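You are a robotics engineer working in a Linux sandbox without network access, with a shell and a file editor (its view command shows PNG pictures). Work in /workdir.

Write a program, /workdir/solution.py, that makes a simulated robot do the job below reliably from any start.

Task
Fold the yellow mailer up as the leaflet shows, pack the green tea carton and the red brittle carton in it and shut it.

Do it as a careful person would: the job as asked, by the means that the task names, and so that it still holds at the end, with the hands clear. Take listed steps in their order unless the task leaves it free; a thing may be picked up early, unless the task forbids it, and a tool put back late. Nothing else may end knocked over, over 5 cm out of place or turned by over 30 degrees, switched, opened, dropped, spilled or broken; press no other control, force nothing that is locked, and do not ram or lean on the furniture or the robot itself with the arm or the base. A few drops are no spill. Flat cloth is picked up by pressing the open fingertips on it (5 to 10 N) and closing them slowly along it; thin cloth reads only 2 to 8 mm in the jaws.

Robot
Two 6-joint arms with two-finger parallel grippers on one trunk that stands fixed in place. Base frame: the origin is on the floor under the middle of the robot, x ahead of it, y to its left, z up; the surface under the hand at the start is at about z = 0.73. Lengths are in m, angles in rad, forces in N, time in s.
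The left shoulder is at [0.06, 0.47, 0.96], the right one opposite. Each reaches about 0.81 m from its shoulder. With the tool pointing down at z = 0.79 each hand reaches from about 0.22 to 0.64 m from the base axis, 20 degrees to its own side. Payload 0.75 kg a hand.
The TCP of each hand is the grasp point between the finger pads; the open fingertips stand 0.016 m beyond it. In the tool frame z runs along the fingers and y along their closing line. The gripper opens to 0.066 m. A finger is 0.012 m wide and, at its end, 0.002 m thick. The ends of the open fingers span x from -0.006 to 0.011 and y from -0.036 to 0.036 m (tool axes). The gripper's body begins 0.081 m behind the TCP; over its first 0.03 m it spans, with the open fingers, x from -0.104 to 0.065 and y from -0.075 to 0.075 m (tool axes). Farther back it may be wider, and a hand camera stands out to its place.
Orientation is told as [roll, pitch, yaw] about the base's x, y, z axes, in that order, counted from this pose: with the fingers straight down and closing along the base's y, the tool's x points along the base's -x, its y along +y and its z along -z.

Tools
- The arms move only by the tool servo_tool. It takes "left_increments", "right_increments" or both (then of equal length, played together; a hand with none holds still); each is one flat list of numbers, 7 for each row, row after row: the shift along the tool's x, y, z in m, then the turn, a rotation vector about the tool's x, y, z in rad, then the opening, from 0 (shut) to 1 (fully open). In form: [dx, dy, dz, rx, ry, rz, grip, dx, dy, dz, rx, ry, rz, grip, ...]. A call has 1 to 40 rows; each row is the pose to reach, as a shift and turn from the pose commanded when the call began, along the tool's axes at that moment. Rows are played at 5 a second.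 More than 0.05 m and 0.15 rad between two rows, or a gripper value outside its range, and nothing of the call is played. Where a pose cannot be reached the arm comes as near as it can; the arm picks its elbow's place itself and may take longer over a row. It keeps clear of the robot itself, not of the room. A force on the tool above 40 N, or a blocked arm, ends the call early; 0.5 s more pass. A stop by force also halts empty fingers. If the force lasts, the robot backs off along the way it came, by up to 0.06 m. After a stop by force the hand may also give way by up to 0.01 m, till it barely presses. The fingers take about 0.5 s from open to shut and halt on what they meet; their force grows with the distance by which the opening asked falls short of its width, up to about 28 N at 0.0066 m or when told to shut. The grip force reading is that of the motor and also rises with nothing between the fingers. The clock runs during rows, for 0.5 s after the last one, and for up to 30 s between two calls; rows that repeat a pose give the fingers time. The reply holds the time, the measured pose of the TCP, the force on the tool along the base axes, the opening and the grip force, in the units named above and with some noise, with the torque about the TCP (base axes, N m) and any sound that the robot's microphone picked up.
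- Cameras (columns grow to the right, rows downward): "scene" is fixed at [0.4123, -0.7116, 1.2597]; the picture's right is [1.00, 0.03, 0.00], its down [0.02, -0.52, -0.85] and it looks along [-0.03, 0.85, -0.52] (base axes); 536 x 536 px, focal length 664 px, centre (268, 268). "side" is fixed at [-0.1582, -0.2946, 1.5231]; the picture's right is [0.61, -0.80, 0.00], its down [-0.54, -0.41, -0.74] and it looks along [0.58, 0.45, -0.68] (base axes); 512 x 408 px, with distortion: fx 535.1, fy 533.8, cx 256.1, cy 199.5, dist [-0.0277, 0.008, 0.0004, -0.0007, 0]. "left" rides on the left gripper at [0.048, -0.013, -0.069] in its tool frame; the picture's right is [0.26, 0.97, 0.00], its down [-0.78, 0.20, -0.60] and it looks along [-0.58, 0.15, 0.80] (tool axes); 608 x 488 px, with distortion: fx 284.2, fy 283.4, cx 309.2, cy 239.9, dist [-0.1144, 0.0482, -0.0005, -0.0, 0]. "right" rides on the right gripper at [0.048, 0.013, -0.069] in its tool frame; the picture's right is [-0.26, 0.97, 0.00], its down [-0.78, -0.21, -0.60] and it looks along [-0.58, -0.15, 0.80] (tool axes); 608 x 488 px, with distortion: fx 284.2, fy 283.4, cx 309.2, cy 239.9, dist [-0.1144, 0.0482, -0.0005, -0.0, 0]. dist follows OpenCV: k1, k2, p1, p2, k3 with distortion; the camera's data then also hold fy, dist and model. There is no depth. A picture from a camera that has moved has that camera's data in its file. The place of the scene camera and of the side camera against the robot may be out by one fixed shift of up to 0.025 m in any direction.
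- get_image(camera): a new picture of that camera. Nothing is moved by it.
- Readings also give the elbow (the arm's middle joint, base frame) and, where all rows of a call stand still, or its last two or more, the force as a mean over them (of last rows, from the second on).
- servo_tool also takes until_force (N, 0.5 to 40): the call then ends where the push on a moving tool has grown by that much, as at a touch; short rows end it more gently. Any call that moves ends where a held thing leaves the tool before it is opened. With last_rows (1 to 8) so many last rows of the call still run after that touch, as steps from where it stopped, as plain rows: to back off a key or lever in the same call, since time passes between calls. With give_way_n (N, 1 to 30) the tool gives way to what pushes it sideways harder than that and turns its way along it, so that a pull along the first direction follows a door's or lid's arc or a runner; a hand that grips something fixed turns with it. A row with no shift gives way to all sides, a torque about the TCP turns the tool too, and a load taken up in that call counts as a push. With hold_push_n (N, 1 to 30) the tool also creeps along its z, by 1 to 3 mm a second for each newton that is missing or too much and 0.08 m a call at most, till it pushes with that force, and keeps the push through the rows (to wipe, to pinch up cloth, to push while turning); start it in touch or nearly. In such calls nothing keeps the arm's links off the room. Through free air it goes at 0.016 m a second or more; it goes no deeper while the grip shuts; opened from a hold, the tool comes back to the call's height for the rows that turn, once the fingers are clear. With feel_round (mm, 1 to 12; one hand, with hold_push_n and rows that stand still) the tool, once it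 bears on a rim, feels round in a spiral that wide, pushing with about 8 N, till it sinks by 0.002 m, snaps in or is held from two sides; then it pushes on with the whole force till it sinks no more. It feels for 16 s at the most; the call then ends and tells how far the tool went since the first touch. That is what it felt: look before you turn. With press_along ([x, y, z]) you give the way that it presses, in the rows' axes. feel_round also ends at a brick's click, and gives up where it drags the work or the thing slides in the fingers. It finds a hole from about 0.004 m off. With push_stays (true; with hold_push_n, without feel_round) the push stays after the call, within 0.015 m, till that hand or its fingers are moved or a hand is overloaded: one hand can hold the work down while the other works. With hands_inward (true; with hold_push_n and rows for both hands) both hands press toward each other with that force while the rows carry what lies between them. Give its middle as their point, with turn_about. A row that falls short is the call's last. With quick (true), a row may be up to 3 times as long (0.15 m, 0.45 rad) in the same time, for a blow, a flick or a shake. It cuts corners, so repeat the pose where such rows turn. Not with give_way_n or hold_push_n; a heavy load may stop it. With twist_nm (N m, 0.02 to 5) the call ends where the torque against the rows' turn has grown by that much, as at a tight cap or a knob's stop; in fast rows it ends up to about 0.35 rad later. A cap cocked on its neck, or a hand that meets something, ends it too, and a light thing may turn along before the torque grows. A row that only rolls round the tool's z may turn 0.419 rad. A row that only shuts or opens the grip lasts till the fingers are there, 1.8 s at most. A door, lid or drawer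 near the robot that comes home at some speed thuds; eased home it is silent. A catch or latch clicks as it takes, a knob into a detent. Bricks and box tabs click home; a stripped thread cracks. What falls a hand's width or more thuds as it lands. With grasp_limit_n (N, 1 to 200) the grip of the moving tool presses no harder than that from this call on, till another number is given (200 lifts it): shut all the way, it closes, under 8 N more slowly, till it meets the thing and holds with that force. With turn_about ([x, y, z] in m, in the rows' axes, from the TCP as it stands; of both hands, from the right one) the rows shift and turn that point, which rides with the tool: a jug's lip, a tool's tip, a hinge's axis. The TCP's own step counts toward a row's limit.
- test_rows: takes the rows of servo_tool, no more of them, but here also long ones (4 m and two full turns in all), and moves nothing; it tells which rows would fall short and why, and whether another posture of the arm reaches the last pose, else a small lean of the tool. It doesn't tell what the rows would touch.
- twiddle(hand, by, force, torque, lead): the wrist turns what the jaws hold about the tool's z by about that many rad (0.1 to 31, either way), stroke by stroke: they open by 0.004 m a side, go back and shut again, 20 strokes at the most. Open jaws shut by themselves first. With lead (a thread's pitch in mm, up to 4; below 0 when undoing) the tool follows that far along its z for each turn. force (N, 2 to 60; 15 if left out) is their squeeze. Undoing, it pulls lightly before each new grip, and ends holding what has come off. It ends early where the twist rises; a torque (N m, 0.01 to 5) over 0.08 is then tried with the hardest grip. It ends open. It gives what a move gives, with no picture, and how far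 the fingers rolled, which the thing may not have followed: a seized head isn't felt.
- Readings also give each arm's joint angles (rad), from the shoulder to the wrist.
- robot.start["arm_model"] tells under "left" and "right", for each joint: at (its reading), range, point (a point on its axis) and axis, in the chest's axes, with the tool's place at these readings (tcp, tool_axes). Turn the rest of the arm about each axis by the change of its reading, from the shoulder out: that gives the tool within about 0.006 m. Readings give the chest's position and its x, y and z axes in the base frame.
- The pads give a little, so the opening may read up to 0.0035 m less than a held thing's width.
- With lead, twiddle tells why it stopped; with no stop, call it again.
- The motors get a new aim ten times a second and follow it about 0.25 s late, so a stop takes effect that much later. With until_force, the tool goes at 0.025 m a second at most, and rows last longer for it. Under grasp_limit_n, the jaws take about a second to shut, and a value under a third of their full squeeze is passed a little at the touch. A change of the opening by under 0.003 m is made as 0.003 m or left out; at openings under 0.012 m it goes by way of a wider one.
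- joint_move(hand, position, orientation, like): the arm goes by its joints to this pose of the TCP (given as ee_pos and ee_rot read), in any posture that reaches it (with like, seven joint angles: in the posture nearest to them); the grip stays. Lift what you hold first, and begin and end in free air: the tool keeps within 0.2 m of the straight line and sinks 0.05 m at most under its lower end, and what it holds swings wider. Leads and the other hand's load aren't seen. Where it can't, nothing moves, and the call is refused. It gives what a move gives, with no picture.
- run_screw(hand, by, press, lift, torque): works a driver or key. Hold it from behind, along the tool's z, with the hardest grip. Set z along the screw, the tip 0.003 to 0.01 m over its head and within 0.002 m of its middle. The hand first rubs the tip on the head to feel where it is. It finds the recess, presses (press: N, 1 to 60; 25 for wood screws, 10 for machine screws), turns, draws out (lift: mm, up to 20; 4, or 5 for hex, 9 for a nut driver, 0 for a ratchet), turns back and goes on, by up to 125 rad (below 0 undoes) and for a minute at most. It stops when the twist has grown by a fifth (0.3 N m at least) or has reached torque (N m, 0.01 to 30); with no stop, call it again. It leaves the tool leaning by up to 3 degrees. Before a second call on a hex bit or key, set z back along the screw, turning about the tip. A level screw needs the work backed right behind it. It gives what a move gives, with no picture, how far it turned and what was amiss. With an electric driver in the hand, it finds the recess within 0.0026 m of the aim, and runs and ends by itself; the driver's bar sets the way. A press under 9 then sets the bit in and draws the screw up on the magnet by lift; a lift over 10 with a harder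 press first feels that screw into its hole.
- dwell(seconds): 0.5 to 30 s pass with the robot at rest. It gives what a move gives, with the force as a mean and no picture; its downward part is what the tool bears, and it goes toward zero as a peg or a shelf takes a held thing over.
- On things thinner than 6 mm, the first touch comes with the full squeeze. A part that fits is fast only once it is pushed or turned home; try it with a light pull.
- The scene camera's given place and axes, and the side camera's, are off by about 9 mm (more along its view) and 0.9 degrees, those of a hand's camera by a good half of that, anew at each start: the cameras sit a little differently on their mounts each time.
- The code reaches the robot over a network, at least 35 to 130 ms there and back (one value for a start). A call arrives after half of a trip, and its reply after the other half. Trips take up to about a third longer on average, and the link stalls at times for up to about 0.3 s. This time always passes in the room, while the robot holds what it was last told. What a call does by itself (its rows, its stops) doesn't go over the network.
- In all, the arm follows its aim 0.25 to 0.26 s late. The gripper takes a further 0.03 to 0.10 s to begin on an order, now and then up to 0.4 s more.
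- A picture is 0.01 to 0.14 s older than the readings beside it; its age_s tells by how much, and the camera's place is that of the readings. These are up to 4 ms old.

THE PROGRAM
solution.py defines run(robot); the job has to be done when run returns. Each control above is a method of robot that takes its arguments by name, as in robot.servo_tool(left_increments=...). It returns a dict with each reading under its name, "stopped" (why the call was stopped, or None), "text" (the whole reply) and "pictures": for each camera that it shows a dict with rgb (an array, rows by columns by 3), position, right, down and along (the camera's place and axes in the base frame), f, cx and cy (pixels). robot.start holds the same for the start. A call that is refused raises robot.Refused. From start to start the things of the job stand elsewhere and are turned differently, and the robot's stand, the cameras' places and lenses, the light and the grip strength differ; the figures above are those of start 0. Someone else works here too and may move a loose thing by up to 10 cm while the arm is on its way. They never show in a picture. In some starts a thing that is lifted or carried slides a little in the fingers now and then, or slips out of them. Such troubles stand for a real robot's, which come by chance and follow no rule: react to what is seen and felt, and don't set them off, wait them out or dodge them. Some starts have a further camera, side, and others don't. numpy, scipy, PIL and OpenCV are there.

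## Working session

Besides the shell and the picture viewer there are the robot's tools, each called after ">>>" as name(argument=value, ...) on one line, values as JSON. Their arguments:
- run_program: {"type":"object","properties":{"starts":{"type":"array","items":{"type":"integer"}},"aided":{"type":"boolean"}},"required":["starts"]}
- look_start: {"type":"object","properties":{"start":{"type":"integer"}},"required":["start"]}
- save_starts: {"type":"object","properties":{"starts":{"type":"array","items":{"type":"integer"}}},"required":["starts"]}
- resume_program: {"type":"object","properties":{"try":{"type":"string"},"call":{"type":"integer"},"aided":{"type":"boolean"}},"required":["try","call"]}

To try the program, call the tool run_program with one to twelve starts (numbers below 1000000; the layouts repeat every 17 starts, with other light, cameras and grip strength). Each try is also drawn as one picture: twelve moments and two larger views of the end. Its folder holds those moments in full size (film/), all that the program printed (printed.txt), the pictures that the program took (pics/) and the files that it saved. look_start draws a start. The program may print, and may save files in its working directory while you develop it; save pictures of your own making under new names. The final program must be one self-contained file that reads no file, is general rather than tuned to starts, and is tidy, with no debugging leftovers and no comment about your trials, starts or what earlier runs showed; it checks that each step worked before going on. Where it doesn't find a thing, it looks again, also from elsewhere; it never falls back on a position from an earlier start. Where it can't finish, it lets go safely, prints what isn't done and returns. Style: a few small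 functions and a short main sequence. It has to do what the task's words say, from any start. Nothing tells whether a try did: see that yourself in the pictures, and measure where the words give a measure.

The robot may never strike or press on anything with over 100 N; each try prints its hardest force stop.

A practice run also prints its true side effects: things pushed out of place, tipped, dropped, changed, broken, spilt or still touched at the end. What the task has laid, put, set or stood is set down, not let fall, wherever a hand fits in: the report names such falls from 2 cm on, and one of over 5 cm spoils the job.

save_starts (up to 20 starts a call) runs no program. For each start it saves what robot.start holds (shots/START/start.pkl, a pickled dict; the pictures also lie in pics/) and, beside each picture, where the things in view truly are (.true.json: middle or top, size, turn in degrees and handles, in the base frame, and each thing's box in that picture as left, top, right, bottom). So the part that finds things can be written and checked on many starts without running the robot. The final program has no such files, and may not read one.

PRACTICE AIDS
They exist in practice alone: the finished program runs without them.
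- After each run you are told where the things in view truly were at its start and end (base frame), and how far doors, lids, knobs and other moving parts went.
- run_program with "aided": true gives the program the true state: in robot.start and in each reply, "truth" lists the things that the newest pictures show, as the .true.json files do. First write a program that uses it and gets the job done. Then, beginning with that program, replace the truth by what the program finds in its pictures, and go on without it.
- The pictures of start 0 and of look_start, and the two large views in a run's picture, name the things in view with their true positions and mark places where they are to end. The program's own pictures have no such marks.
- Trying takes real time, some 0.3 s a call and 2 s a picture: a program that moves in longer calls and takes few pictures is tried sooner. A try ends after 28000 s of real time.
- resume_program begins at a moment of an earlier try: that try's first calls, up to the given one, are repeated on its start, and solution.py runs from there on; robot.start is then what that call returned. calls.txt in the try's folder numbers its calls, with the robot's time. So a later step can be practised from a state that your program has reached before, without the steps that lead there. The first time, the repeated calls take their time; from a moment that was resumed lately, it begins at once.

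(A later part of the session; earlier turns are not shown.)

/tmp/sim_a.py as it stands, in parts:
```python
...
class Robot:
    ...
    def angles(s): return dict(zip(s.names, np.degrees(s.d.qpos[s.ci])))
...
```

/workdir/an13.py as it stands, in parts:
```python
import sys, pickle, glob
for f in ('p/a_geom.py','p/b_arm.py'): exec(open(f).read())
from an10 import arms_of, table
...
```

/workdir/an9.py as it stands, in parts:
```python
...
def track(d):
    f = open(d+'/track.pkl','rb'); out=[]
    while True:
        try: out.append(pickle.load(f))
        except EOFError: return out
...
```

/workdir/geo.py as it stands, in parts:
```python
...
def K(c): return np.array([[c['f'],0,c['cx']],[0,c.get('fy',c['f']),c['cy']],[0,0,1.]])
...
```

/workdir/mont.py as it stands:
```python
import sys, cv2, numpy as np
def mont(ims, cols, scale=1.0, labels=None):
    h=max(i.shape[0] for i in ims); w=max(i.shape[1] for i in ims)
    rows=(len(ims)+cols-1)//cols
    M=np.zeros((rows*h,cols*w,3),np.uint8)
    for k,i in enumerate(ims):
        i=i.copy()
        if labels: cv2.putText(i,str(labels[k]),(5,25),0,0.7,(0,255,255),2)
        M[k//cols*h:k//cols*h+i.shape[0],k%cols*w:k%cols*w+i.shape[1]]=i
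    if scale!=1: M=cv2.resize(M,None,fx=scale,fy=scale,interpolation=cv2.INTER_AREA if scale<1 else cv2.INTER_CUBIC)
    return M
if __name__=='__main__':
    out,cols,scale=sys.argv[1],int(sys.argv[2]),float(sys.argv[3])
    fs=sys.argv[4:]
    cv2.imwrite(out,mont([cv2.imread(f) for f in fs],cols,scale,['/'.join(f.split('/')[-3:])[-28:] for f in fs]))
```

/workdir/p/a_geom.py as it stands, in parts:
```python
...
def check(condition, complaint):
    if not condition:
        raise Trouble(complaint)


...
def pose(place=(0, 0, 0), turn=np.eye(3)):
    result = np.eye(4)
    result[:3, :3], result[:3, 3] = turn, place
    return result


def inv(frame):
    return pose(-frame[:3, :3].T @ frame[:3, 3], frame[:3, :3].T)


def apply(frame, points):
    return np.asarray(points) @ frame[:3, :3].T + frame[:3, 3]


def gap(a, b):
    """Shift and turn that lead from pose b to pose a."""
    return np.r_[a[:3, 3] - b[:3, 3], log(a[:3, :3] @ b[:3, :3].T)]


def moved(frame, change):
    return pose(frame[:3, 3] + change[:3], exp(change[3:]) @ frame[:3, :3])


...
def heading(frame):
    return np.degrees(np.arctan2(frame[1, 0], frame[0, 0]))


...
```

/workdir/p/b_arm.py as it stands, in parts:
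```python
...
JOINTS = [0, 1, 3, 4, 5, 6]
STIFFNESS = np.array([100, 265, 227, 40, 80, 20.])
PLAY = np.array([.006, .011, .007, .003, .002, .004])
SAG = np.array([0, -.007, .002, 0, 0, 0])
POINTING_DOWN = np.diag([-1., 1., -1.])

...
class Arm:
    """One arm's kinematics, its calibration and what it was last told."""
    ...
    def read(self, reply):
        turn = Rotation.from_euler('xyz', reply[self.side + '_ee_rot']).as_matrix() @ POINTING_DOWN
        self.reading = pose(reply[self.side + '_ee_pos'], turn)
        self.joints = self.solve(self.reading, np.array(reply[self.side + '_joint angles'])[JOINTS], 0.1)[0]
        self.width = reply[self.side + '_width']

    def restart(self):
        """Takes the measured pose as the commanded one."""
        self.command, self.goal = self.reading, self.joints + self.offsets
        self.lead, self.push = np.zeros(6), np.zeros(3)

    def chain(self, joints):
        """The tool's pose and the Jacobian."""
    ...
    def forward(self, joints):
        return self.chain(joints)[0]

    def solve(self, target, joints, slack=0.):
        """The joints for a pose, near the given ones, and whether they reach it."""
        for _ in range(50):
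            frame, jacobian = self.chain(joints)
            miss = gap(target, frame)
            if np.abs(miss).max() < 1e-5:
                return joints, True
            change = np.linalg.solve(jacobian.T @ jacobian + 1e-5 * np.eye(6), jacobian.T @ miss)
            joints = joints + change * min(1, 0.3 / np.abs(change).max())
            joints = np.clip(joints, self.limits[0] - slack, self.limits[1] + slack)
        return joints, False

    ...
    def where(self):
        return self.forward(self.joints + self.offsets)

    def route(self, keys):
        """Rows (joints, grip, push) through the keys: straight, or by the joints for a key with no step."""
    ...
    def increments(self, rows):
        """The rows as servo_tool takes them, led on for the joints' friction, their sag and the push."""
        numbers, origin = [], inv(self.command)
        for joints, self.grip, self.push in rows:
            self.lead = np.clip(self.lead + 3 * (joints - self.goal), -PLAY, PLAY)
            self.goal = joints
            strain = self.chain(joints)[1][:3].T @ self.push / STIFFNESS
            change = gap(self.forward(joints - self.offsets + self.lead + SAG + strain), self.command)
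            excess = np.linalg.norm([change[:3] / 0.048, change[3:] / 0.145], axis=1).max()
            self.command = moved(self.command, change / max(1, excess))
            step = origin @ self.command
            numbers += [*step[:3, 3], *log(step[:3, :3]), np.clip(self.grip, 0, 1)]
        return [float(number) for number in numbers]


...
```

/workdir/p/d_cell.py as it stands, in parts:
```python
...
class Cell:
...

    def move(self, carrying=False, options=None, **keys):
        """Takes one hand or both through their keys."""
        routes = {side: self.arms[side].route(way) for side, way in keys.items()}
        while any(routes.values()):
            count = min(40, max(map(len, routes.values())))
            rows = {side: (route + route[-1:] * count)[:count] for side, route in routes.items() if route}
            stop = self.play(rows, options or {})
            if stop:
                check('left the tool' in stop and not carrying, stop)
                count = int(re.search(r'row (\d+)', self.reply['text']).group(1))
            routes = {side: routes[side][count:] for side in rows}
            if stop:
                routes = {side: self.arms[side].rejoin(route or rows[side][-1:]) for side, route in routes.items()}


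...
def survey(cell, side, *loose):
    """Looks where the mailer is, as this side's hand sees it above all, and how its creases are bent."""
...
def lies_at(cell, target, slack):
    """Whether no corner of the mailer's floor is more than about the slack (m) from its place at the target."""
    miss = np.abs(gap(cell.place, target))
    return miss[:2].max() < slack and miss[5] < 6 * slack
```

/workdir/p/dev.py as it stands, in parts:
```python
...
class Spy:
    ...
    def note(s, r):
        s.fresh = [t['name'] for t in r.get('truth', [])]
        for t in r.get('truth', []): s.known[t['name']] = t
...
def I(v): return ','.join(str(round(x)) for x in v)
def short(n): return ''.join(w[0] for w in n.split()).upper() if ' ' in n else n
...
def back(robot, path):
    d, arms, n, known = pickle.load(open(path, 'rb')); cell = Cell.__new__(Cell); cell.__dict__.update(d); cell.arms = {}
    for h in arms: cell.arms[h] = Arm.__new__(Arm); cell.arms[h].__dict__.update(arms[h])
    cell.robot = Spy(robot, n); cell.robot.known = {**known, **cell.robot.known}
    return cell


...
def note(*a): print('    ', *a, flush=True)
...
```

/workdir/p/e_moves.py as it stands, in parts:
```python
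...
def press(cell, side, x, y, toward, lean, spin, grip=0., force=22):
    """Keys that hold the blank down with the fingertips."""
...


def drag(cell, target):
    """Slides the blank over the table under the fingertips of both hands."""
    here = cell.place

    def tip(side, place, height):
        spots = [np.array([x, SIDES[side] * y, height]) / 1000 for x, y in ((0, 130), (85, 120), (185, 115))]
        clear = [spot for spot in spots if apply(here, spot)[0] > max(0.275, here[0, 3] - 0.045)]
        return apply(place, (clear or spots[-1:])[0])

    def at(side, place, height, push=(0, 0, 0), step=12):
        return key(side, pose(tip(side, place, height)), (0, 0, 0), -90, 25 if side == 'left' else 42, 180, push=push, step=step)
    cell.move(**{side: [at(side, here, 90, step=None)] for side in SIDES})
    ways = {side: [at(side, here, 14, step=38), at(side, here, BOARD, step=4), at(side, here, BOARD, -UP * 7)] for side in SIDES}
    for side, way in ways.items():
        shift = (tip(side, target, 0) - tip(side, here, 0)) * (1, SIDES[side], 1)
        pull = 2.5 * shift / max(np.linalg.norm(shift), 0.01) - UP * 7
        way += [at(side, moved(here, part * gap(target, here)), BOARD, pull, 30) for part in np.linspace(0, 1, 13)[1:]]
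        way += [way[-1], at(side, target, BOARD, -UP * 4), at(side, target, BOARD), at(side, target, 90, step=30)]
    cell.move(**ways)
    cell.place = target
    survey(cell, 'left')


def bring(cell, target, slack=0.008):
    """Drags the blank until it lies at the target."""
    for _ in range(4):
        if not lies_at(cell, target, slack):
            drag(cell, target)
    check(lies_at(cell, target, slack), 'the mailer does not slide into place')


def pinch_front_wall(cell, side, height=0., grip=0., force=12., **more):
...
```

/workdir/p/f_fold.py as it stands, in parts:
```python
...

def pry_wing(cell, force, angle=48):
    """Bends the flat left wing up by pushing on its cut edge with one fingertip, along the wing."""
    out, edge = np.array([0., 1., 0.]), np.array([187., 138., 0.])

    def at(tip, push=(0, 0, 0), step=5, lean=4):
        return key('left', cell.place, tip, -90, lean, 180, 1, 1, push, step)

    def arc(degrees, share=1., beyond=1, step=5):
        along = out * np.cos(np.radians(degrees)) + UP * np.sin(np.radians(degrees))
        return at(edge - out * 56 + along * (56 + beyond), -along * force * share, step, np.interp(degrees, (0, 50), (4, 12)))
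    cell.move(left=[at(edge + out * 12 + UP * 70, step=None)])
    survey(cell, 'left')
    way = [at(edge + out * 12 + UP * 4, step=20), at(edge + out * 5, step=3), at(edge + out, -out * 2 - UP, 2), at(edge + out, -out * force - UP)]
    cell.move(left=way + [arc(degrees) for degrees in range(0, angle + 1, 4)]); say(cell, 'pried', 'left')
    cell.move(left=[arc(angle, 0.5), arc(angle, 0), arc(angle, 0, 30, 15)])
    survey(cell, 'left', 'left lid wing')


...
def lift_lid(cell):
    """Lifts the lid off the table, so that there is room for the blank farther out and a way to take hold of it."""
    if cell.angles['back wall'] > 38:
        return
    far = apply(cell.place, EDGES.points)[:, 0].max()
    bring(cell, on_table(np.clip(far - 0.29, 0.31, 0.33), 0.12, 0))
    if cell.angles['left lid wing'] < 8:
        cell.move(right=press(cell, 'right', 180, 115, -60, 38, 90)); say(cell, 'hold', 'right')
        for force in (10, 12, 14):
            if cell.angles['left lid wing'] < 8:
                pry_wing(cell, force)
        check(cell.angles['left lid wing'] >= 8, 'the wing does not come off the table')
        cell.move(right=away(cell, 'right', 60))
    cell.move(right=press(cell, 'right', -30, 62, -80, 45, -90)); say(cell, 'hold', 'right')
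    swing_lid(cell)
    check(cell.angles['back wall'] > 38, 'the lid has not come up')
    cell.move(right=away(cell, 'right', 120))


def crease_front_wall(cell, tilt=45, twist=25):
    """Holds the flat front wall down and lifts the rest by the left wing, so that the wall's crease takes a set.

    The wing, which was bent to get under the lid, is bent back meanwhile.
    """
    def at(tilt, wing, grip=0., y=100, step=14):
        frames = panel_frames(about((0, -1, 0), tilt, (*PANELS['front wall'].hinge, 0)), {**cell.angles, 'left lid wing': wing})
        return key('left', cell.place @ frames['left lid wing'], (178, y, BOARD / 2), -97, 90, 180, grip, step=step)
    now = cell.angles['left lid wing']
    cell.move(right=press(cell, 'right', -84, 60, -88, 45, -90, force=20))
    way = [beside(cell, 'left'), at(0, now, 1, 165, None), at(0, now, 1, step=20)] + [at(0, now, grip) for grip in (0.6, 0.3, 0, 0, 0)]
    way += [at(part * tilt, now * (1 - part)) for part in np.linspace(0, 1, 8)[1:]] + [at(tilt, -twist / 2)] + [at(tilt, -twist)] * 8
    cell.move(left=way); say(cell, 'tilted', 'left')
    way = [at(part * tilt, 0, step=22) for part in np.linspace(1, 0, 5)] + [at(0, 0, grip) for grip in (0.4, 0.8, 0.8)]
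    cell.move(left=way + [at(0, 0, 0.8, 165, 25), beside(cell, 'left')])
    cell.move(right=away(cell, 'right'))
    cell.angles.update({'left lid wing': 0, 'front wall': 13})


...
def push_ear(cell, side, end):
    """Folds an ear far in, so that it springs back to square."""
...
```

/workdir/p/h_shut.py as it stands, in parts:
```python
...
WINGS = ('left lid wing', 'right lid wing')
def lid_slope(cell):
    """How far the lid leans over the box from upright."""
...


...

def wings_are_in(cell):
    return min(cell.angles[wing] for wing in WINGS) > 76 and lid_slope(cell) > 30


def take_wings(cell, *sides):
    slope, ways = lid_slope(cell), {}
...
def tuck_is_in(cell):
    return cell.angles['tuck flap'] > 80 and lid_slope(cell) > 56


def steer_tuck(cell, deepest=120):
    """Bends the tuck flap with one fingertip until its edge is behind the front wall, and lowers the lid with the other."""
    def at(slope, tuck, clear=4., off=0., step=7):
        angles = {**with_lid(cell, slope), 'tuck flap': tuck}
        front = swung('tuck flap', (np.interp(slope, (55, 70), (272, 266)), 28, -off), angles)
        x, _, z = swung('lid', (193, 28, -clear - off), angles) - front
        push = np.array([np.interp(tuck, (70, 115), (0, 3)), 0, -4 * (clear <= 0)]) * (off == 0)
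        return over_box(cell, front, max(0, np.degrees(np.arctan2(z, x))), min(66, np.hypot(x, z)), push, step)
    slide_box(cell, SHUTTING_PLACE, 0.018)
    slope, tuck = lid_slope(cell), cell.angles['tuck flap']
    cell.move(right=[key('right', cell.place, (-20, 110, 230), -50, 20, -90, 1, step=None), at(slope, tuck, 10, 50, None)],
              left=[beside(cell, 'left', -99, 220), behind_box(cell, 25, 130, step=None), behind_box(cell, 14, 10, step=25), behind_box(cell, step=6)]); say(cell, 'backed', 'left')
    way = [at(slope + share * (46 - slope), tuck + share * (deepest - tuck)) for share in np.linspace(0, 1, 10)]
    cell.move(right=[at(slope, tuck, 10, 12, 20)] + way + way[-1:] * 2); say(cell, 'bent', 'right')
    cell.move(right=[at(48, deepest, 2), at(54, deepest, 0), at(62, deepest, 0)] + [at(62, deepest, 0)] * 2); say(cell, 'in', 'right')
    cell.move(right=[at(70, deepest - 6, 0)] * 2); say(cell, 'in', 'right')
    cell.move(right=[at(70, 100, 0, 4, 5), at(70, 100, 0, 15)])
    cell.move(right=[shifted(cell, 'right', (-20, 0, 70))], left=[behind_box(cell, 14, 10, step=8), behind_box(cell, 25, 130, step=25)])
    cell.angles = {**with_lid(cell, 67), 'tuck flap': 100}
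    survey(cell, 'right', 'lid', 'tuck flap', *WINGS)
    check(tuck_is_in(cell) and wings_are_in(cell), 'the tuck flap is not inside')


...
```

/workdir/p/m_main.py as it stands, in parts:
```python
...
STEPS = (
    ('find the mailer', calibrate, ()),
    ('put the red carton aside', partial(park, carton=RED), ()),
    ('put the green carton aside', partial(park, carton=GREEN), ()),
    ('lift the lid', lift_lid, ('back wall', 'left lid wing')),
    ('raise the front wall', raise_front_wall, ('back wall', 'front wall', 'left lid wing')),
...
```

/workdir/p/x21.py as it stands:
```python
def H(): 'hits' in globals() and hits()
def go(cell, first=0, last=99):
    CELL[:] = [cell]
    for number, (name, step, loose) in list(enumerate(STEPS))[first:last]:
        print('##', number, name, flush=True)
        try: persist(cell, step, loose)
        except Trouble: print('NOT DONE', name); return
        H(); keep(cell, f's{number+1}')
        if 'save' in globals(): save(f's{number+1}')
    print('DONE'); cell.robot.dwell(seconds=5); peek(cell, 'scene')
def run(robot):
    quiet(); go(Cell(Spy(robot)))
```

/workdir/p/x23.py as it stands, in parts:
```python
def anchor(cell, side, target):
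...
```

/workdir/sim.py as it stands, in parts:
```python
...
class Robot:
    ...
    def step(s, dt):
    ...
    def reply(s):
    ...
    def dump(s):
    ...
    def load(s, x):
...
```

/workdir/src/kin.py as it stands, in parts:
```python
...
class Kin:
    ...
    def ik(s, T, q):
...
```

```bash
cd /workdir && cat > /tmp/t.py <<'EOF'
import sys, pickle
sys.path.insert(0, '/workdir')
for f in ('a_geom','b_arm','c_see','d_cell','e_moves','f_fold','g_pack','h_shut','m_main','dev'): exec(open(f'/workdir/p/{f}.py').read())
from an9 import track
class R: start = {'t': 0}; Refused = Exception
cell = back(R, '/workdir/runs/050_start25/s6.state')
T = {n: (t, st, r) for n, t, st, r in track('/workdir/runs/050_start25')}
print(cell.place[:2,3], heading(cell.place), {short(k): round(v) for k, v in cell.angles.items() if abs(v) > 1})
for n in (129, 130, 131, 132):
    t, st, r = T[n]; a = cell.arms['left']; q = np.array(r['left']['joint angles'])[JOINTS]
    F = a.forward(q + a.offsets)
    print(n, t, st, (q*57.3).round(), 'tip', I(apply(inv(cell.place) @ F, [.003, 0, .016])*1000), 'z', F[:3, 2], r['left']['contact_force'])
got = []
class Stop(Exception): pass
def move(carrying=False, options=None, **keys):
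    a = cell.arms['left']
    for i, (q, g, p) in enumerate(a.route(keys['left'])[:34]):
        F = inv(cell.place) @ a.forward(q); print(i+1, (q*57.3).round(), 'tip', I(apply(F, [.003, 0, .016])*1000), 'z', F[:3, 2].round(2), 'x', F[:3, 0].round(2))
    raise Stop
cell.move = move
try: push_ear(cell, 'left', 'back')
except Stop: pass
EOF
python3 /tmp/t.py; grep -B3 -A2 "left the tool" runs/050_start30/log.txt | head -20 | cut -c1-170
```

```text
[0.4 0.1] 1.7545427211842057 {'FW': 87, 'BW': 79, 'LFE': -22, 'RFE': -22}
129 216.3 None [  6.  10. 125.  52.  54. -32.] tip 2,181,132 z [ 0.  -0.6 -0.8] [7.2, -0.4, -3.2]
130 220.4 None [  6.  10. 125.  52.  54. -32.] tip 2,181,133 z [ 0.  -0.6 -0.8] [4.5, 0.4, -3.4]
131 221.6 None [  6.  10. 126.  52.  54. -32.] tip 1,181,132 z [ 0.  -0.6 -0.8] [5.3, 0.6, -3.7]
132 227.8 stopped in row 28 (left hand): the arm was blocked (hand on something outside); the commanded pose is now the measured one [ 13.  36. 120. 105.  45. -68.] tip 78,113,34 z [ 0.3 -0.7 -0.6] [7.5, -1.0, -2.8]
1 [  3.  18. 121.  58.  55. -36.] tip 28,181,116 z [-0.  -0.7 -0.7] x [-1.  0.  0.]
2 [  0.  25. 116.  61.  58. -42.] tip 54,185,99 z [-0.  -0.8 -0.7] x [-1.  0.  0.]
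3 [ -2.  33. 110.  65.  62. -47.] tip 78,192,79 z [ 0.  -0.8 -0.6] x [-1. -0. -0.]
4 [ -1.  37. 110.  68.  59. -50.] tip 78,180,56 z [-0.  -0.8 -0.6] x [-1.  0. -0.]
5 [  1.  40. 109.  71.  58. -53.] tip 78,168,33 z [-0.  -0.8 -0.6] x [-1.  0. -0.]
6 [  3.  44. 108.  74.  56. -55.] tip 78,157,9 z [-0.  -0.8 -0.6] x [-1.  0.  0.]
7 [  5.  44. 107.  75.  55. -55.] tip 78,144,9 z [-0.  -0.8 -0.6] x [-1.  0.  0.]
8 [  6.  44. 107.  76.  54. -54.] tip 78,132,9 z [ 0.  -0.8 -0.6] x [-1. -0. -0.]
9 [  6.  43. 109.  77.  54. -56.] tip 70,132,11 z [ 0.  -0.8 -0.6] x [-1. -0. -0.]
10 [  7.  43. 111.  78.  54. -57.] tip 62,132,12 z [ 0.  -0.8 -0.6] x [-1. -0. -0.]
11 [  7.  42. 113.  79.  54. -58.] tip 54,132,14 z [-0.  -0.8 -0.6] x [-1.  0. -0.]
12 [  7.  41. 114.  80.  53. -59.] tip 49,131,15 z [-0.  -0.8 -0.6] x [-1.  0.  0.]
13 [  8.  40. 116.  81.  53. -60.] tip 43,129,16 z [-0.  -0.8 -0.6] x [-1.  0.  0.]
14 [  8.  40. 117.  82.  53. -61.] tip 38,126,17 z [-0.  -0.8 -0.6] x [-1.  0.  0.]
15 [  9.  39. 118.  83.  52. -61.] tip 32,123,18 z [-0.  -0.8 -0.6] x [-1.  0.  0.]
16 [ 10.  39. 119.  84.  52. -62.] tip 28,118,19 z [ 0.  -0.8 -0.6] x [-1. -0.  0.]
17 [ 11.  38. 120.  85.  51. -62.] tip 24,113,20 z [ 0.  -0.8 -0.6] x [-1. -0.  0.]
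18 [ 12.  38. 121.  88.  51. -63.] tip 22,108,20 z [ 0.  -0.8 -0.6] x [-1. -0. -0.]
19 [ 13.  38. 122.  91.  50. -64.] tip 19,102,21 z [ 0.  -0.8 -0.6] x [-1.  -0.1 -0. ]
20 [ 14.  37. 122.  93.  49. -64.] tip 18,96,21 z [ 0.1 -0.8 -0.6] x [-1.  -0.1 -0. ]
21 [ 15.  37. 123.  96.  48. -65.] tip 17,90,21 z [ 0.1 -0.8 -0.6] x [-1.  -0.1  0. ]
22 [ 16.  37. 123.  98.  47. -65.] tip 18,85,21 z [ 0.1 -0.8 -0.6] x [-1.  -0.1  0. ]
23 [ 18.  37. 123. 101.  47. -66.] tip 19,80,21 z [ 0.1 -0.8 -0.6] x [-1.  -0.1  0. ]
24 [ 19.  37. 123. 103.  46. -66.] tip 21,75,21 z [ 0.1 -0.8 -0.6] x [-1.  -0.1  0. ]
25 [ 20.  37. 123. 105.  45. -66.] tip 22,70,20 z [ 0.1 -0.8 -0.6] x [-1.  -0.2  0. ]
26 [ 20.  37. 123. 107.  44. -66.] tip 25,66,20 z [ 0.1 -0.8 -0.6] x [-1.  -0.2  0. ]
27 [ 21.  38. 123. 109.  44. -66.] tip 28,61,19 z [ 0.2 -0.8 -0.6] x [-1.  -0.2  0. ]
28 [ 22.  38. 122. 111.  43. -66.] tip 33,58,18 z [ 0.2 -0.8 -0.6] x [-1.  -0.2  0. ]
29 [ 22.  38. 121. 112.  43. -66.] tip 37,54,17 z [ 0.2 -0.8 -0.6] x [-1.  -0.2 -0. ]
30 [ 22.  38. 121. 112.  43. -66.] tip 37,54,17 z [ 0.2 -0.8 -0.6] x [-1.  -0.2 -0. ]
31 [ 22.  38. 121. 112.  43. -66.] tip 37,54,17 z [ 0.2 -0.8 -0.6] x [-1.  -0.2 -0. ]
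32 [ 22.  38. 121. 112.  43. -66.] tip 37,54,17 z [ 0.2 -0.8 -0.6] x [-1.  -0.2 -0. ]
33 [ 22.  38. 121. 112.  43. -66.] tip 37,54,17 z [ 0.2 -0.8 -0.6] x [-1.  -0.2 -0. ]
34 [ 22.  38. 121. 112.  43. -66.] tip 37,54,17 z [ 0.2 -0.8 -0.6] x [-1.  -0.2 -0. ]
138   SEE 124 0.59 386,109,-3 moved 1,-2,-1 vs -5,1,0 
143   SEE 170 0.66 387,108,-3 moved 2,-1,0 vs -4,0,0 
144 t271 back held err -2,2,2 w2 F 2,2,7 | 392,109 -3 | BW 88 LFE? 88 LOW? 47 LWT 5.3 LIW 1.4
TEXT 146 ['stopped in row 14 (left hand): the held thing left the tool; the commanded pose is now the measured one']
TEXT 147 ['stopped in row 1 (left hand): the held thing left the tool; the commanded pose is now the measured one']
149 t287 squeeze err 0,-3,1 w8 F 1,-1,-2 | 391,109 -3 | LBE 90 LOW 90 LWT 79 LIW 102
151 t290 slid err 1,-2,2 w9 F 3,-1,-3 | 392,109 -3 | 
--
299   SEE 87 0.72 375,40,4 moved 1,6,3 vs -6,1,0 TF 55 LFE 82(90) LBE 78(90) RFE 76(90) RBE 79(90) RWT 101(94)
301 t606 backed err -1,0,-3 w0 F 10,-3,-6 | 381,39 4 | 
302 t610 bent err 1,-1,5 w46 F 5,8,0 | 382,39 4 | lid 46 TF 118
TEXT 303 ['stopped in row 6 (right hand): the held thing left the tool; the commanded pose is now the measured one']
304 t613 in err 1,-2,2 w40 F -3,-7,8 | 384,38 5 | lid 63 LLW 88
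305 t615 in err 5,-2,3 w42 F -1,1,6 | 384,38 5 | lid 68 TF 122
```

```bash
cd /workdir && sed -n 68,147p sim.py; cat rep.py
```

```text
class Refused(Exception): pass
class Robot:
    Refused = Refused
    def __init__(s, n=9, kc=0.03, mu=.25, yld=23.5, place=None, keep=0.56):
        s.keep = keep
        st = load_start(n); th = load_truth(n); t = th['yellow mailer']; s.yld = np.radians(yld)
        mug = -.228 if place else -MUGS[n % 17]
        global LEAF; LEAF = .61 if place else max(.61, t['centre'][0] + .31)
        place = place or (*t['centre'][:2], t['yaw']+90)
        s.m = m = mujoco.MjModel.from_xml_string(build(st, th, kc, mu, pose([*place[:2], .73], exp([0, 0, np.radians(place[2])])), mug)); s.d = d = mujoco.MjData(m)
        s.kin = {h: Kin(st, h) for h in ('left', 'right')}; s.names = [n for n in PAN if n != 'base']
        s.ci = np.array([m.joint(n).qposadr[0] for n in s.names]); s.qi = {h: np.array([m.joint(f'{h}{i}').qposadr[0] for i in range(6)]) for h in s.kin}
        s.ai = {h: m.actuator(h+'0').id for h in s.kin}; s.cmd = {}; s.aim = {}; s.f = {}; s.g = {}; s.gf = {}
        for h, k in s.kin.items():
            s.aim[h] = k.at.copy(); s.f[h] = k.at.copy(); s.cmd[h] = k.T0; s.g[h] = 1.; s.gf[h] = 1.
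            d.joint(h+' f1').qpos = d.joint(h+' f-1').qpos = .033
        s.rest = np.zeros((2, len(s.ci))); s.frames = []; s.every = None; s.hits = {}; s.views = [(-150, 35), (-90, 5), (180, 10)]; s.calls = 0
        N = [m.geom(i).name for i in range(m.ngeom)]; arm = lambda n: n.split()[-1] in ('upper', 'fore', 'rail', 'motor', 'block', 'cam', 'finger1', 'finger-1')
        s.pairs = [(a, b) for a in range(m.ngeom) for b in range(m.ngeom) if arm(N[a]) and (not arm(N[b]) and N[b] != 'slots' and ('finger' not in N[a] or N[b] in ('shelf', 'leaflet', 'tray', 'mugs')) and 'upper' not in N[a] or arm(N[b]) and N[a][0] == 'l' and N[b][0] == 'r')]
        s.step(0.3); s.start = dict(st, **s.reply())
    def step(s, dt):
        m, d = s.m, s.d
        for _ in range(round(dt/0.01)):
            for h in s.kin:
                s.f[h] += (s.aim[h]-s.f[h])*0.08; d.ctrl[s.ai[h]:s.ai[h]+6] = s.f[h]-BI
                s.gf[h] += np.clip(s.g[h]-s.gf[h], -.02, .02); d.ctrl[s.ai[h]+6] = s.gf[h]*.033 - (.003 if s.gf[h] < 1e-6 else 0)
            q = d.qpos[s.ci]; a = np.abs(q); fast = np.sign(q)*np.clip(s.keep*(a-.21), 0, 9); slow = np.sign(q)*np.clip(s.keep*1.17*(a-.21), 0, 9)
            R = s.rest[0]; R = np.where(q > 0, np.maximum(R, fast), np.minimum(R, np.where(fast < 0, fast, R))); R = R + np.where(q > 0, np.maximum(slow-R, 0), 0)*0.01/3.5; R = np.minimum(R, q+s.yld*1.2)
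            s.rest = np.array([R, np.clip(s.rest[1], q-.0105, q+.0105)]); band = np.clip(.14*(R-.8), 0, .11); m.qpos_spring[s.ci] = (s.rest[0]-band+2*s.rest[1])/3; J = [m.joint(n).id for n in s.names] if not hasattr(s, 'J') else s.J; s.J = J; m.dof_frictionloss[m.jnt_dofadr[J]] = np.abs(band)*m.jnt_stiffness[J]/3+1e-7
            mujoco.mj_step(m, d, 5)
            for h in s.kin:
                e = m.equality(h+' tab').id
                if not d.eq_active[e] and np.linalg.norm(d.site(h+' tab').xpos-d.site(h+' slot').xpos) < .0015: d.eq_active[e] = 1; s.heard = 'heard: click, click'
        f = np.zeros(6)
        for i, (a, b) in enumerate(d.contact.geom):
            na, nb = m.geom(a).name, m.geom(b).name; arm = [n.split()[-1] in ('upper', 'fore', 'rail', 'motor', 'block', 'cam', 'finger1', 'finger-1') for n in (na, nb)]
            if any(arm): mujoco.mj_contactForce(m, d, i, f); key = f'{na}/{nb}'; s.hits[key] = max(s.hits.get(key, 0), f[0], 0)
        for a, b in s.pairs:
            if np.linalg.norm(d.geom_xpos[a]-d.geom_xpos[b]) < m.geom_rbound[a]+m.geom_rbound[b]+.012 or b == 0:
                x = mujoco.mj_geomDistance(m, d, a, b, .012, None)
                if 0 < x < .012: key = f'{m.geom(a).name}/{m.geom(b).name}'; s.hits[key] = max(s.hits.get(key, -99), -x*1000)
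        if s.every and d.time >= s.next: s.snap(); s.next = d.time + s.every - 1e-6
    def film(s, every): s.every = every; s.next = s.d.time
    def snap(s): s.frames.append((s.d.time, s.d.qpos.copy()))
    def T(s, n): b = s.d.body(n); return pose(b.xpos, b.xmat.reshape(3, 3))
    def angles(s): return dict(zip(s.names, np.degrees(s.d.qpos[s.ci])))
    def reply(s):
        d = s.d; r = dict(t=d.time, stopped=None, text=s.__dict__.pop('heard', ''))
        for h, k in s.kin.items():
            q = d.qpos[s.qi[h]]; T = k.fk(q); r[h+'_ee_pos'] = T[:3, 3]; r[h+'_ee_rot'] = to_rpy(T[:3, :3]); r[h+'_joint angles'] = np.insert(q, 2, 0)
            r[h+'_width'] = float(2*d.joint(h+' f1').qpos[0]); r[h+'_finger_force'] = abs(d.actuator(h+' grip').force[0])/2
            r[h+'_contact_force'] = (-np.linalg.pinv(k.jac(q).T) @ (KP*(s.f[h]-BI-q)))[:3].round(1)
        def ent(n, name, c):
            T = s.T(n); return dict(name=name, centre=(T @ np.r_[c, 1])[:3], yaw=np.degrees(np.arctan2(T[1, 0], T[0, 0])), tilt=np.degrees(np.arccos(min(1, T[2, 2]))))
        r['truth'] = [ent('base', 'yellow mailer', [0, 0, .0013])] + [ent(n, n, [0, 0, 0]) for n in ('green tea carton', 'red brittle carton')]
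        r['truth'][0]['yaw'] -= 90
        r['truth'] += [dict(name='yellow mailer '+n, now=a) for n, a in s.angles().items()]
        return r
    def servo_tool(s, left_increments=None, right_increments=None, grasp_limit_n=None, **kw):
        R = {h: np.reshape(r, (-1, 7)) for h, r in (('left', left_increments), ('right', right_increments)) if r is not None}; s.calls += 1
        for h, r in R.items():
            if len(r) > 40: raise Refused('rows')
            P = [np.eye(4)] + [pose(x[:3], exp(x[3:6])) for x in r]
            for a, b in zip(P, P[1:]):
                e = diff(a, b); roll = np.linalg.norm((inv(a) @ b)[:2, 2]) < 1e-4 and np.linalg.norm(e[:3]) < 1e-4
                if np.linalg.norm(e[:3]) > .05 or np.linalg.norm(e[3:]) > (.419 if roll else .15): raise Refused(f'step {e}')
            if grasp_limit_n: s.m.actuator(h+' grip').forcerange = np.array([-2, 2])*min(12, grasp_limit_n)
        C = dict(s.cmd)
        for i in range(len(next(iter(R.values())))):
            Q = {}
            for h, r in R.items():
                s.cmd[h] = C[h] @ pose(r[i, :3], exp(r[i, 3:6])); Q[h], e = s.kin[h].ik(s.cmd[h], s.aim[h]); s.g[h] = r[i, 6]
                if e > 1e-3: print('   SHORT', h, i, e)
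            for w in (.5, 1):
                for h in R: s.aim[h] = s.aim[h] + (Q[h]-s.aim[h])*w
                s.step(.1)
        for _ in range(6): s.step(.1)
        return s.reply()
    def dwell(s, seconds): s.step(seconds); return s.reply()
    def get_image(s, camera):
"replica harness: python3 rep.py experiment.py 'code'"
import sim, sys, glob
for f in sorted(glob.glob('/workdir/p/[a-w]_*.py')) + ['/workdir/p/dev.py', sys.argv[1]]: exec(compile(open(f).read(), f, 'exec'))
def new(n=9, **k):
    global r, cell
    r = sim.Robot(n, **k); cell = Cell(Spy(r)); use_truth(cell); return cell
def save(name): pickle.dump((r.dump(), {h: a.__dict__ for h, a in cell.arms.items()}, {k: v for k, v in cell.__dict__.items() if k not in ('robot', 'arms')}), open(f'/workdir/v/{name}.rep', 'wb'))
def load(name, **k):
    new(place=(.38, .12, 0), **k); x, arms, d = pickle.load(open(f'/workdir/v/{name}.rep', 'rb')); r.load(x); cell.__dict__.update(d); cell.robot.note(r.start)
    for h in arms: cell.arms[h].__dict__.update(arms[h])
    return cell
def put(name, x, y, yaw, z=0):
    r.d.joint(name).qpos[:] = [x, y, .74+z, np.cos(np.radians(yaw/2)), 0, 0, np.sin(np.radians(yaw/2))]; r.d.joint(name).qvel[:] = 0
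def parked(): put('red brittle carton', .56, -.13, 0); put('green tea carton', .4, .56, 0)
def setup(place=(.367, .09, 0), latch=(), k={}, packed=False, **ang):
    new(place=place, **k); r.d.joint('base').qpos[:] = r.m.qpos0[:7]; r.d.qvel[:] = 0; r.d.qpos[r.ci] = 0; r.rest[:] = 0; parked(); full = {short(n): n for n in CREASES}
    for h in latch:
        for n, a in (('outer wall', 90), ('wall top', 90), ('inner wall', 90), ('front ear', 90), ('back ear', 90)): ang.setdefault(short(h + ' ' + n), a)
        r.d.eq_active[r.m.equality(h + ' tab').id] = 1
    for k, a in ang.items():
        i = r.names.index(full[k]); r.d.qpos[r.ci[i]] = np.radians(a); r.rest[:, i] = np.radians(a)
    if packed: put('green tea carton', place[0] - .005, place[1], 90, .003); put('red brittle carton', place[0] - .005, place[1], 90, .021)
    r.step(.5); cell.robot.note(r.reply()); use_truth(cell); r.hits = {}
sheet = dict(n=250)
def hits(every=False):
    H = {}
    for k, v in r.hits.items():
        k = '/'.join(short(n) if n in PANELS else n.replace('left ', 'l.').replace('right ', 'r.').replace('finger-1', 'f').replace('finger1', 'f') for n in k.split('/')); H[k] = max(H.get(k, -99), v)
    if H: print("   HITS", ' '.join(f'{k} {v:.0f}' if v >= 0 else f'{k} ~{-v:.0f}mm' for k, v in H.items()))
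    r.hits = {}
try: exec(sys.argv[2])
finally:
    if r.frames: r.sheet(**sheet)
    else: cv2.imwrite('/workdir/v/s.png', np.zeros((8, 8, 3), 'u1'))
    hits()
```

```bash
cd /workdir && python3 - <<'EOF'
import pickle
for k in (18,19,20,23,24,25,27,28,30,31,32,33):
    out = []
    for s in range(1, 10):
        try: K = pickle.load(open(f'runs/050_start{k}/s{s}.state','rb'))[3]
        except FileNotFoundError: break
        g = K.get('green tea carton'); t = g and (round(g['centre'][0]*1000), round(g['centre'][1]*1000), round(g['yaw']))
        if not out or out[-1][1] != t: out.append((s, t))
    print(k, out)
EOF
grep -n "^BI\|^KP\|FRIC\|frictionloss\|gravcomp" sim.py | cut -c1-260
```

```text
18 [(1, (539, 328, 161)), (3, (423, 497, 179))]
19 [(1, (316, 508, -63))]
20 [(1, (513, 450, 78)), (6, (513, 322, 77))]
23 [(1, (313, 523, 59))]
24 [(1, (455, 462, 60))]
25 [(1, (439, 429, 14)), (6, (450, 379, 6)), (7, (456, 331, -83))]
27 [(1, (415, 477, -19))]
28 [(1, (399, 466, -153))]
30 [(1, (434, 422, 180))]
31 [(1, (479, 446, 92)), (6, (477, 318, 91)), (7, (479, 295, 93))]
32 [(1, (341, 451, 115))]
33 [(1, (356, 514, 146))]
23:KP = np.array([100, 265, 227, 40, 80, 20.]); FR = np.array([.006, .011, .007, .003, .002, .004]); BI = np.array([0, -.007, .002, 0, 0, 0])
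34:        if par: j = f'<joint name="{n}" pos="{S(np.r_[o, TH/2]/1000)}" axis="{S(ax)}" stiffness="{3*k}" damping="{k*0.03}" armature="2e-5" frictionloss="1e-6" solreffriction="0.004 1" solimpfriction="0.999 0.9999 0.001" range="{-.1 if n == LID else -1.5} {1
54:            x += f'<body name="{h}{i}" gravcomp="1"><inertial pos="{S(k.pt[min(i+1, 5)])}" mass="{[.8, .6, .3, .3, .15, .3][i]}" diaginertia=".001 .001 .001"/><joint name="{h}{i}" pos="{S(k.pt[i])}" axis="{S(k.ax[i])}" ref="{k.at[i]}" frictionloss="{FR[i]*K
59:        x += f'<body name="{h} tool" pos="{S(k.T0[:3, 3])}" quat="{S(quat(k.T0[:3, :3]))}" gravcomp="1">' + box('rail', -28, 28, -75, 75, 97, 115) + box('motor', -35, 15, -20, 20, 115, 200) + box('block', -112, -35, -22, 22, 113, 155) + box('cam', 28, 65, s
60:        for f in (1, -1): x += f'<body name="{h} f{f}" gravcomp="1"><joint name="{h} f{f}" type="slide" axis="0 {f} 0" range="0 0.033" damping="30" armature="0.3"/>' + G(f'finger{f}', f'type="mesh" mesh="finger{f}"') + G(f'p finger{f}', f'type="mesh" mesh="
96:            s.rest = np.array([R, np.clip(s.rest[1], q-.0105, q+.0105)]); band = np.clip(.14*(R-.8), 0, .11); m.qpos_spring[s.ci] = (s.rest[0]-band+2*s.rest[1])/3; J = [m.joint(n).id for n in s.names] if not hasattr(s, 'J') else s.J; s.J = J; m.dof_friction
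```

```bash
cd /workdir && mkdir -p bak && cp -r p bak/p050 && python3 - <<'EOF'
import re
def sub(path, old, new):
    s = open(path).read(); assert s.count(old) == 1, (path, old, s.count(old)); open(path, 'w').write(s.replace(old, new))
sub('p/b_arm.py', '''PLAY = np.array([.006, .011, .007, .003, .002, .004])
SAG = np.array([0, -.007, .002, 0, 0, 0])
''', '''PLAY = np.array([.004, .012, .009, .0055, .003, .007])
SAG = np.array([0, .04, .031, .112, .062, 0])
''')
sub('p/b_arm.py', '''        """Takes the measured pose as the commanded one."""
        self.command, self.goal = self.reading, self.joints + self.offsets
''', '''        """Takes the measured pose for the commanded one, which is not known exactly at the start or after a stop."""
        self.command, self.goal, self.adrift = self.reading, self.joints + self.offsets, True
''')
sub('p/b_arm.py', '''            strain = self.chain(joints)[1][:3].T @ self.push / STIFFNESS
            change = gap(self.forward(joints - self.offsets + self.lead + SAG + strain), self.command)
''', '''            frame, jacobian = self.chain(joints)
            levers = jacobian[2] + np.cross(0.09 * frame[:3, 2], jacobian[3:].T)[:, 2]
            strain = SAG * levers + self.push @ jacobian[:3] / STIFFNESS
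            change = gap(self.forward(joints - self.offsets + self.lead + strain), self.command)
''')
sub('p/d_cell.py', '''    def move(self, carrying=False, options=None, **keys):
        """Takes one hand or both through their keys."""
''', '''    def anchor(self, side):
        """Tells an arm in free air its pose outright, so that later increments count from a known one."""
        arm = self.arms[side]
        turn = Rotation.from_matrix(arm.command[:3, :3] @ POINTING_DOWN).as_euler('xyz')
        with suppress(self.robot.Refused):
            self.reply = self.robot.joint_move(hand=side, position=arm.command[:3, 3].tolist(), orientation=turn.tolist(),
                                               like=list(self.reply[side + '_joint angles']))
            arm.read(self.reply)
            arm.adrift = bool(self.reply['stopped']); note('anchored', side, I(gap(arm.where(), arm.forward(arm.goal)) * 1000))

    def move(self, carrying=False, options=None, **keys):
        """Takes one hand or both through their keys."""
        for side, way in keys.items():
            if self.arms[side].adrift and way[0].step is None:
                self.anchor(side)
''')
sub('p/e_moves.py', '''    cell.move(**ways)
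    cell.place = target
    survey(cell, 'left')


def bring(cell, target, slack=0.008):
    """Drags the blank until it lies at the target."""
    for _ in range(4):
        if not lies_at(cell, target, slack):
            drag(cell, target)
''', '''    cell.move(**ways)
    cell.place = target
    survey(cell, 'left')


def bring(cell, target, slack=0.008):
    """Drags the blank until it lies at the target, aiming past it where a drag has fallen short."""
    aim, most = target, np.repeat((0.005, 0.04), 3)
    for _ in range(4):
        if not lies_at(cell, target, slack):
            drag(cell, aim)
            aim = moved(target, np.clip(gap(aim, cell.place) / 2, -most, most))
''')
sub('p/f_fold.py', '''                pry_wing(cell, force)
''', '''                pry_wing(cell, force, 48 - 1.7 * max(0, cell.angles['left lid wing']))
''')
sub('p/f_fold.py', "def pry_wing(cell, force, angle=48):", "def pry_wing(cell, force, angle):")
sub('p/f_fold.py', "[arc(degrees) for degrees in range(0, angle + 1, 4)]", "[arc(degrees) for degrees in np.linspace(0, angle, 13)]")
sub('p/f_fold.py', "    now = cell.angles['left lid wing']\n    cell.move(right=press(cell, 'right', -84", "    now = np.interp(cell.angles['left lid wing'], (-25, 22, 65), (-25, 22, 38))\n    cell.move(right=press(cell, 'right', -84")
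sub('p/h_shut.py', '''def wings_are_in(cell):
    return min(cell.angles[wing] for wing in WINGS) > 76 and lid_slope(cell) > 30
''', '''def wings_are_in(cell):
    """The lower the lid, the less a wing that is left outside can hang down, and the less is seen of one inside."""
    slope = lid_slope(cell)
    return slope > 84 or slope > 30 and min(cell.angles[wing] for wing in WINGS) > np.interp(slope, (45, 65), (76, 45))
''')
sub('p/h_shut.py', "return cell.angles['tuck flap'] > 80 and lid_slope(cell) > 56", "return cell.angles['tuck flap'] > 76 and lid_slope(cell) > 56")
sub('p/h_shut.py', '''    survey(cell, 'right', 'lid', 'tuck flap', *WINGS)
    check(lid_slope(cell) > 84 and tuck_is_in(cell) and wings_are_in(cell), 'the lid does not stay shut')''', '''    survey(cell, 'right', 'lid', 'tuck flap')
    check(lid_slope(cell) > 84 and tuck_is_in(cell), 'the lid does not stay shut')''')
# replica
sub('sim.py', "FR = np.array([.006, .011, .007, .003, .002, .004]); BI = np.array([0, -.007, .002, 0, 0, 0])", "FR = np.array([.004, .012, .009, .0055, .003, .007]); SG = np.array([0, .04, .031, .112, .062, 0])")
sub('sim.py', "d.ctrl[s.ai[h]:s.ai[h]+6] = s.f[h]-BI", "d.ctrl[s.ai[h]:s.ai[h]+6] = s.f[h]-s.bias(h)")
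sub('sim.py', "KP*(s.f[h]-BI-q)", "KP*(s.f[h]-s.bias(h)-q)")
sub('sim.py', "    def dwell(s, seconds)", """    def bias(s, h):
        p = s.d.body(h+' tool'); p = p.xpos - .09*p.xmat.reshape(3, 3)[:, 2]; J = [s.m.joint(f'{h}{i}').id for i in range(6)]
        return SG*np.cross(s.d.xaxis[J], p - s.d.xanchor[J])[:, 2]
    def joint_move(s, hand, position, orientation, like):
        s.cmd[hand] = pose(position, Rot.from_euler('xyz', orientation).as_matrix() @ np.diag([-1., 1, -1])); s.aim[hand] = s.kin[hand].ik(s.cmd[hand], s.aim[hand])[0]; s.step(.8); return s.reply()
    def dwell(s, seconds)""")
sub('sim.py', "s.step(0.3); s.start", "mujoco.mj_forward(m, d); s.step(0.3); s.start")
EOF
cat > /tmp/sweep.py <<'EOF'
ROWS = []; STEP = [0]
_inc = Arm.increments
def inc(self, rows):
    ROWS.extend((STEP[0], self.side, self.forward(q), g) for q, g, p in rows); return _inc(self, rows)
Arm.increments = inc
_persist = persist
def persist(cell, step, loose):
    STEP[0] = [s[1] for s in STEPS].index(step); _persist(cell, step, loose); pickle.dump(ROWS, open('/tmp/rows.pkl', 'wb'))
EOF
cat p/x21.py /tmp/sweep.py > /tmp/x.py; time python3 rep.py /tmp/x.py "new(9, mu=.8, kc=.018); cell.place=None; go(cell)" > /tmp/rep9.txt 2>&1; grep -c . /tmp/rep9.txt; grep "^##\|Trouble\|DONE\|Error\|anchored\|err" /tmp/rep9.txt | cut -c1-110 | head -70
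```

```text
148
## 0 find the mailer
     anchored left 0,0,0,0,1,0
     anchored right 0,0,-5,-8,4,0
## 1 put the red carton aside
36 t28 gripped err 0,0,0 w42 F -1,1,9 | 336,109 11 | 
38 t32 set err -1,0,1 w42 F -26,-19,10 | 336,109 11 | 
## 2 put the green carton aside
## 3 lift the lid
58 t55 hold err 2,1,5 w-2 F -19,-19,35 | 335,120 2 | 
64 t63 pried err -1,5,-5 w66 F 0,7,-2 | 335,120 2 | LLW 38
71 t74 hold err 2,2,6 w-2 F -8,-18,41 | 336,123 2 | LLW 17
78 t88 swung err 9,4,0 w66 F 12,2,-14 | 339,123 -0 | BW 99 lid 16 RLW -13
## 4 raise the front wall
93 t118 tilted err 0,1,-1 w2 F -16,3,6 | 373,126 -3 tilt 46 | FW 46 BW 55 lid -3.1 LLW -23 RLW -1.7
101 t134 hold err 2,1,6 w-2 F -17,-19,38 | 385,121 0 | FW 19 BW 50 lid 1.4 LLW 1.0
103 t147 over err -1,-7,8 w66 F -14,11,17 | 391,121 -0 | FW 148 LFE -9.0 RFE -8.8
## 5 raise the back wall
116 t165 hold err 2,1,6 w66 F -13,-14,40 | 386,124 -0 | FW 87 LFE -1.1 RFE -1.1
118 t180 over err 9,-2,10 w-2 F 16,-3,-1 | 384,126 0 | BW 146 lid 6.8 LBE -5.1 RBE -4.8
## 6 fold the left side
125 t191 pinch err -2,-2,-2 w3 F -4,-7,8 | 380,126 1 | FW 90 BW 80 lid 4.5 LBE -1.1 RBE -1.1
128 t204 ear over err 0,2,-1 w-2 F -11,8,13 | 380,126 1 | LBE 156
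131 t219 ear over err 4,2,0 w-2 F 8,1,5 | 381,126 1 | LFE 151 LBE 93
138 t226 lifted err 0,0,0 w66 F -11,3,13 | 383,84 1 tilt 7 | FW 87 LFE 89 ROW 2.7
139 t228 down err 0,0,0 w66 F -11,2,13 | 380,123 1 | FW 90 LOW 8.2 LWT 4.3 LIW 3.8 ROW 0.0
140 t236 up err 1,0,1 w66 F -12,7,11 | 380,122 1 | LOW 87 LWT 34 LIW 23
151 t246 back held err 1,0,0 w3 F 19,13,2 | 382,123 1 | FW 88 BW 87 LOW 46 LWT 15 LIW 8.5
154 t260 squeeze err 2,1,2 w8 F -2,5,0 | 381,123 1 | LBE 89 LOW 90 LWT 76 LIW 105
156 t263 slid err 1,0,1 w9 F -2,5,-2 | 381,123 1 | LWT 85 LIW 96
157 t265 out err 0,0,0 w26 F 0,2,-11 | 382,123 1 | LIW 94
159 t277 seated err 0,0,0 w-2 F 0,1,-11 | 371,128 -7 | BW 82 LWT 90 LIW 89
## 7 fold the right side
165 t286 pinch err 0,0,1 w2 F 3,0,13 | 371,127 -7 | FW 90
168 t298 ear over err 0,-1,-1 w-2 F -15,-19,9 | 381,121 0 | RBE 152
171 t313 ear over err 6,-3,-1 w-2 F -8,-15,9 | 380,121 0 | RFE 149 RBE 90
178 t320 lifted err 0,0,0 w66 F -12,-11,10 | 379,162 -0 tilt 7 | FW 87 RFE 88
179 t323 down err -1,0,-1 w66 F -11,-10,9 | 380,122 0 | FW 90 ROW 8.0 RWT 4.4 RIW 3.9
180 t330 up err 4,-1,2 w66 F -12,-18,6 | 381,121 0 | ROW 90 RWT 30 RIW 19
188 t346 squeeze err 1,2,1 w9 F -8,-17,2 | 384,120 0 | RWT 75 RIW 106
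190 t350 slid err 1,1,-3 w9 F -4,-11,-2 | 383,119 -0 | RWT 91 RIW 90
191 t352 out err 0,0,0 w26 F -2,-5,-7 | 383,119 -0 | RWT 88
193 t363 seated err -1,1,0 w-2 F -2,-4,-7 | 382,119 0 | 
## 8 fetch the red carton
206 t374 gripped err 0,0,0 w42 F -4,-2,6 | 380,119 0 | 
208 t379 set err -1,-1,-1 w42 F 0,0,10 | 379,119 0 | 
## 9 pack the green carton
210 t387 pinch err 3,-2,4 w3 F -9,8,18 | 385,119 2 | 
222 t400 gripped err 0,0,0 w44 F 2,2,9 | 365,62 -1 | 
224 t410 set err 0,1,1 w44 F -12,14,10 | 364,62 -1 | lid 0.3
## 10 pack the red carton
240 t424 gripped err -1,0,0 w42 F 0,0,9 | 363,62 -1 | lid 2.7
242 t430 set err 0,0,0 w42 F 0,2,8 | 362,62 -1 | 
## 11 fold the tuck flap
252 t440 pinch err 2,-2,5 w3 F -9,12,19 | 363,62 0 | 
259 t452 pinched err -1,-1,0 w3 F -15,8,7 | 379,28 -1 tilt 1 | lid 9.4 TF -2.0
260 t457 twist err 1,0,3 w2 F -13,7,14 | 380,29 -1 | TF 113 LLW -9.8
261 t463 tuck free err 0,0,0 w40 F 14,-6,-9 | 381,29 -1 | TF 58 LLW -1.2
## 12 shut the lid
267 t471 pinch err 1,-2,4 w3 F -10,11,15 | 381,29 -0 | lid 5.2
273 t482 side pinch err 1,-1,0 w2 F -12,4,10 | 374,29 0 | 
274 t491 lid down err 1,0,1 w3 F 9,-3,-10 | 380,38 -2 | BW 91 lid 79 LWT 95 LIW 84 LLW -11 RWT 93 RIW 87 RLW -
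275 t494 lid up err 0,0,1 w2 F -14,3,11 | 359,54 -8 tilt 3 | FW 88 BW 81 lid 25 LWT 89 LIW 90 LLW 8.3 RWT 89 R
280 t500 pinched err 5,1,3 w3 F -8,-11,6 | 359,60 -6 tilt 9 | lid 32 LLW 5.9 RLW 0.9
281 t502 handed err 0,0,0 w46 F 14,-3,-11 | 359,61 -6 tilt 9 | LLW 1.3 RLW -2.9
282 t511 pinched err 2,0,0 w1 F -11,8,4 | 356,65 -7 tilt 10 | LLW -1.4 RLW -5.4
283 t515 twist err 1,2,1 w3 F -9,14,10 | 357,57 -4 tilt 5 | lid 27 LBE 91 LLW 64 RLW 72
284 t518 cocked err 2,7,-1 w9 F -8,16,12 | 362,52 -3 tilt 5 | lid 29 TF 49 LBE 89 LLW 81 RLW 93
284 t518 cocked err 3,-3,2 w6 F -7,-20,7 | 362,52 -3 tilt 5 | 
285 t521 low err 3,1,5 w11 F 3,-1,14 | 366,51 -4 | lid 50 TF 53 LLW 87 RLW 98
286 t522 wings free err 0,0,0 w20 F 6,-9,-14 | 365,53 -4 | TF 56 RLW 87
real	4m28.123s
user	5m16.008s
sys	0m3.014s
```

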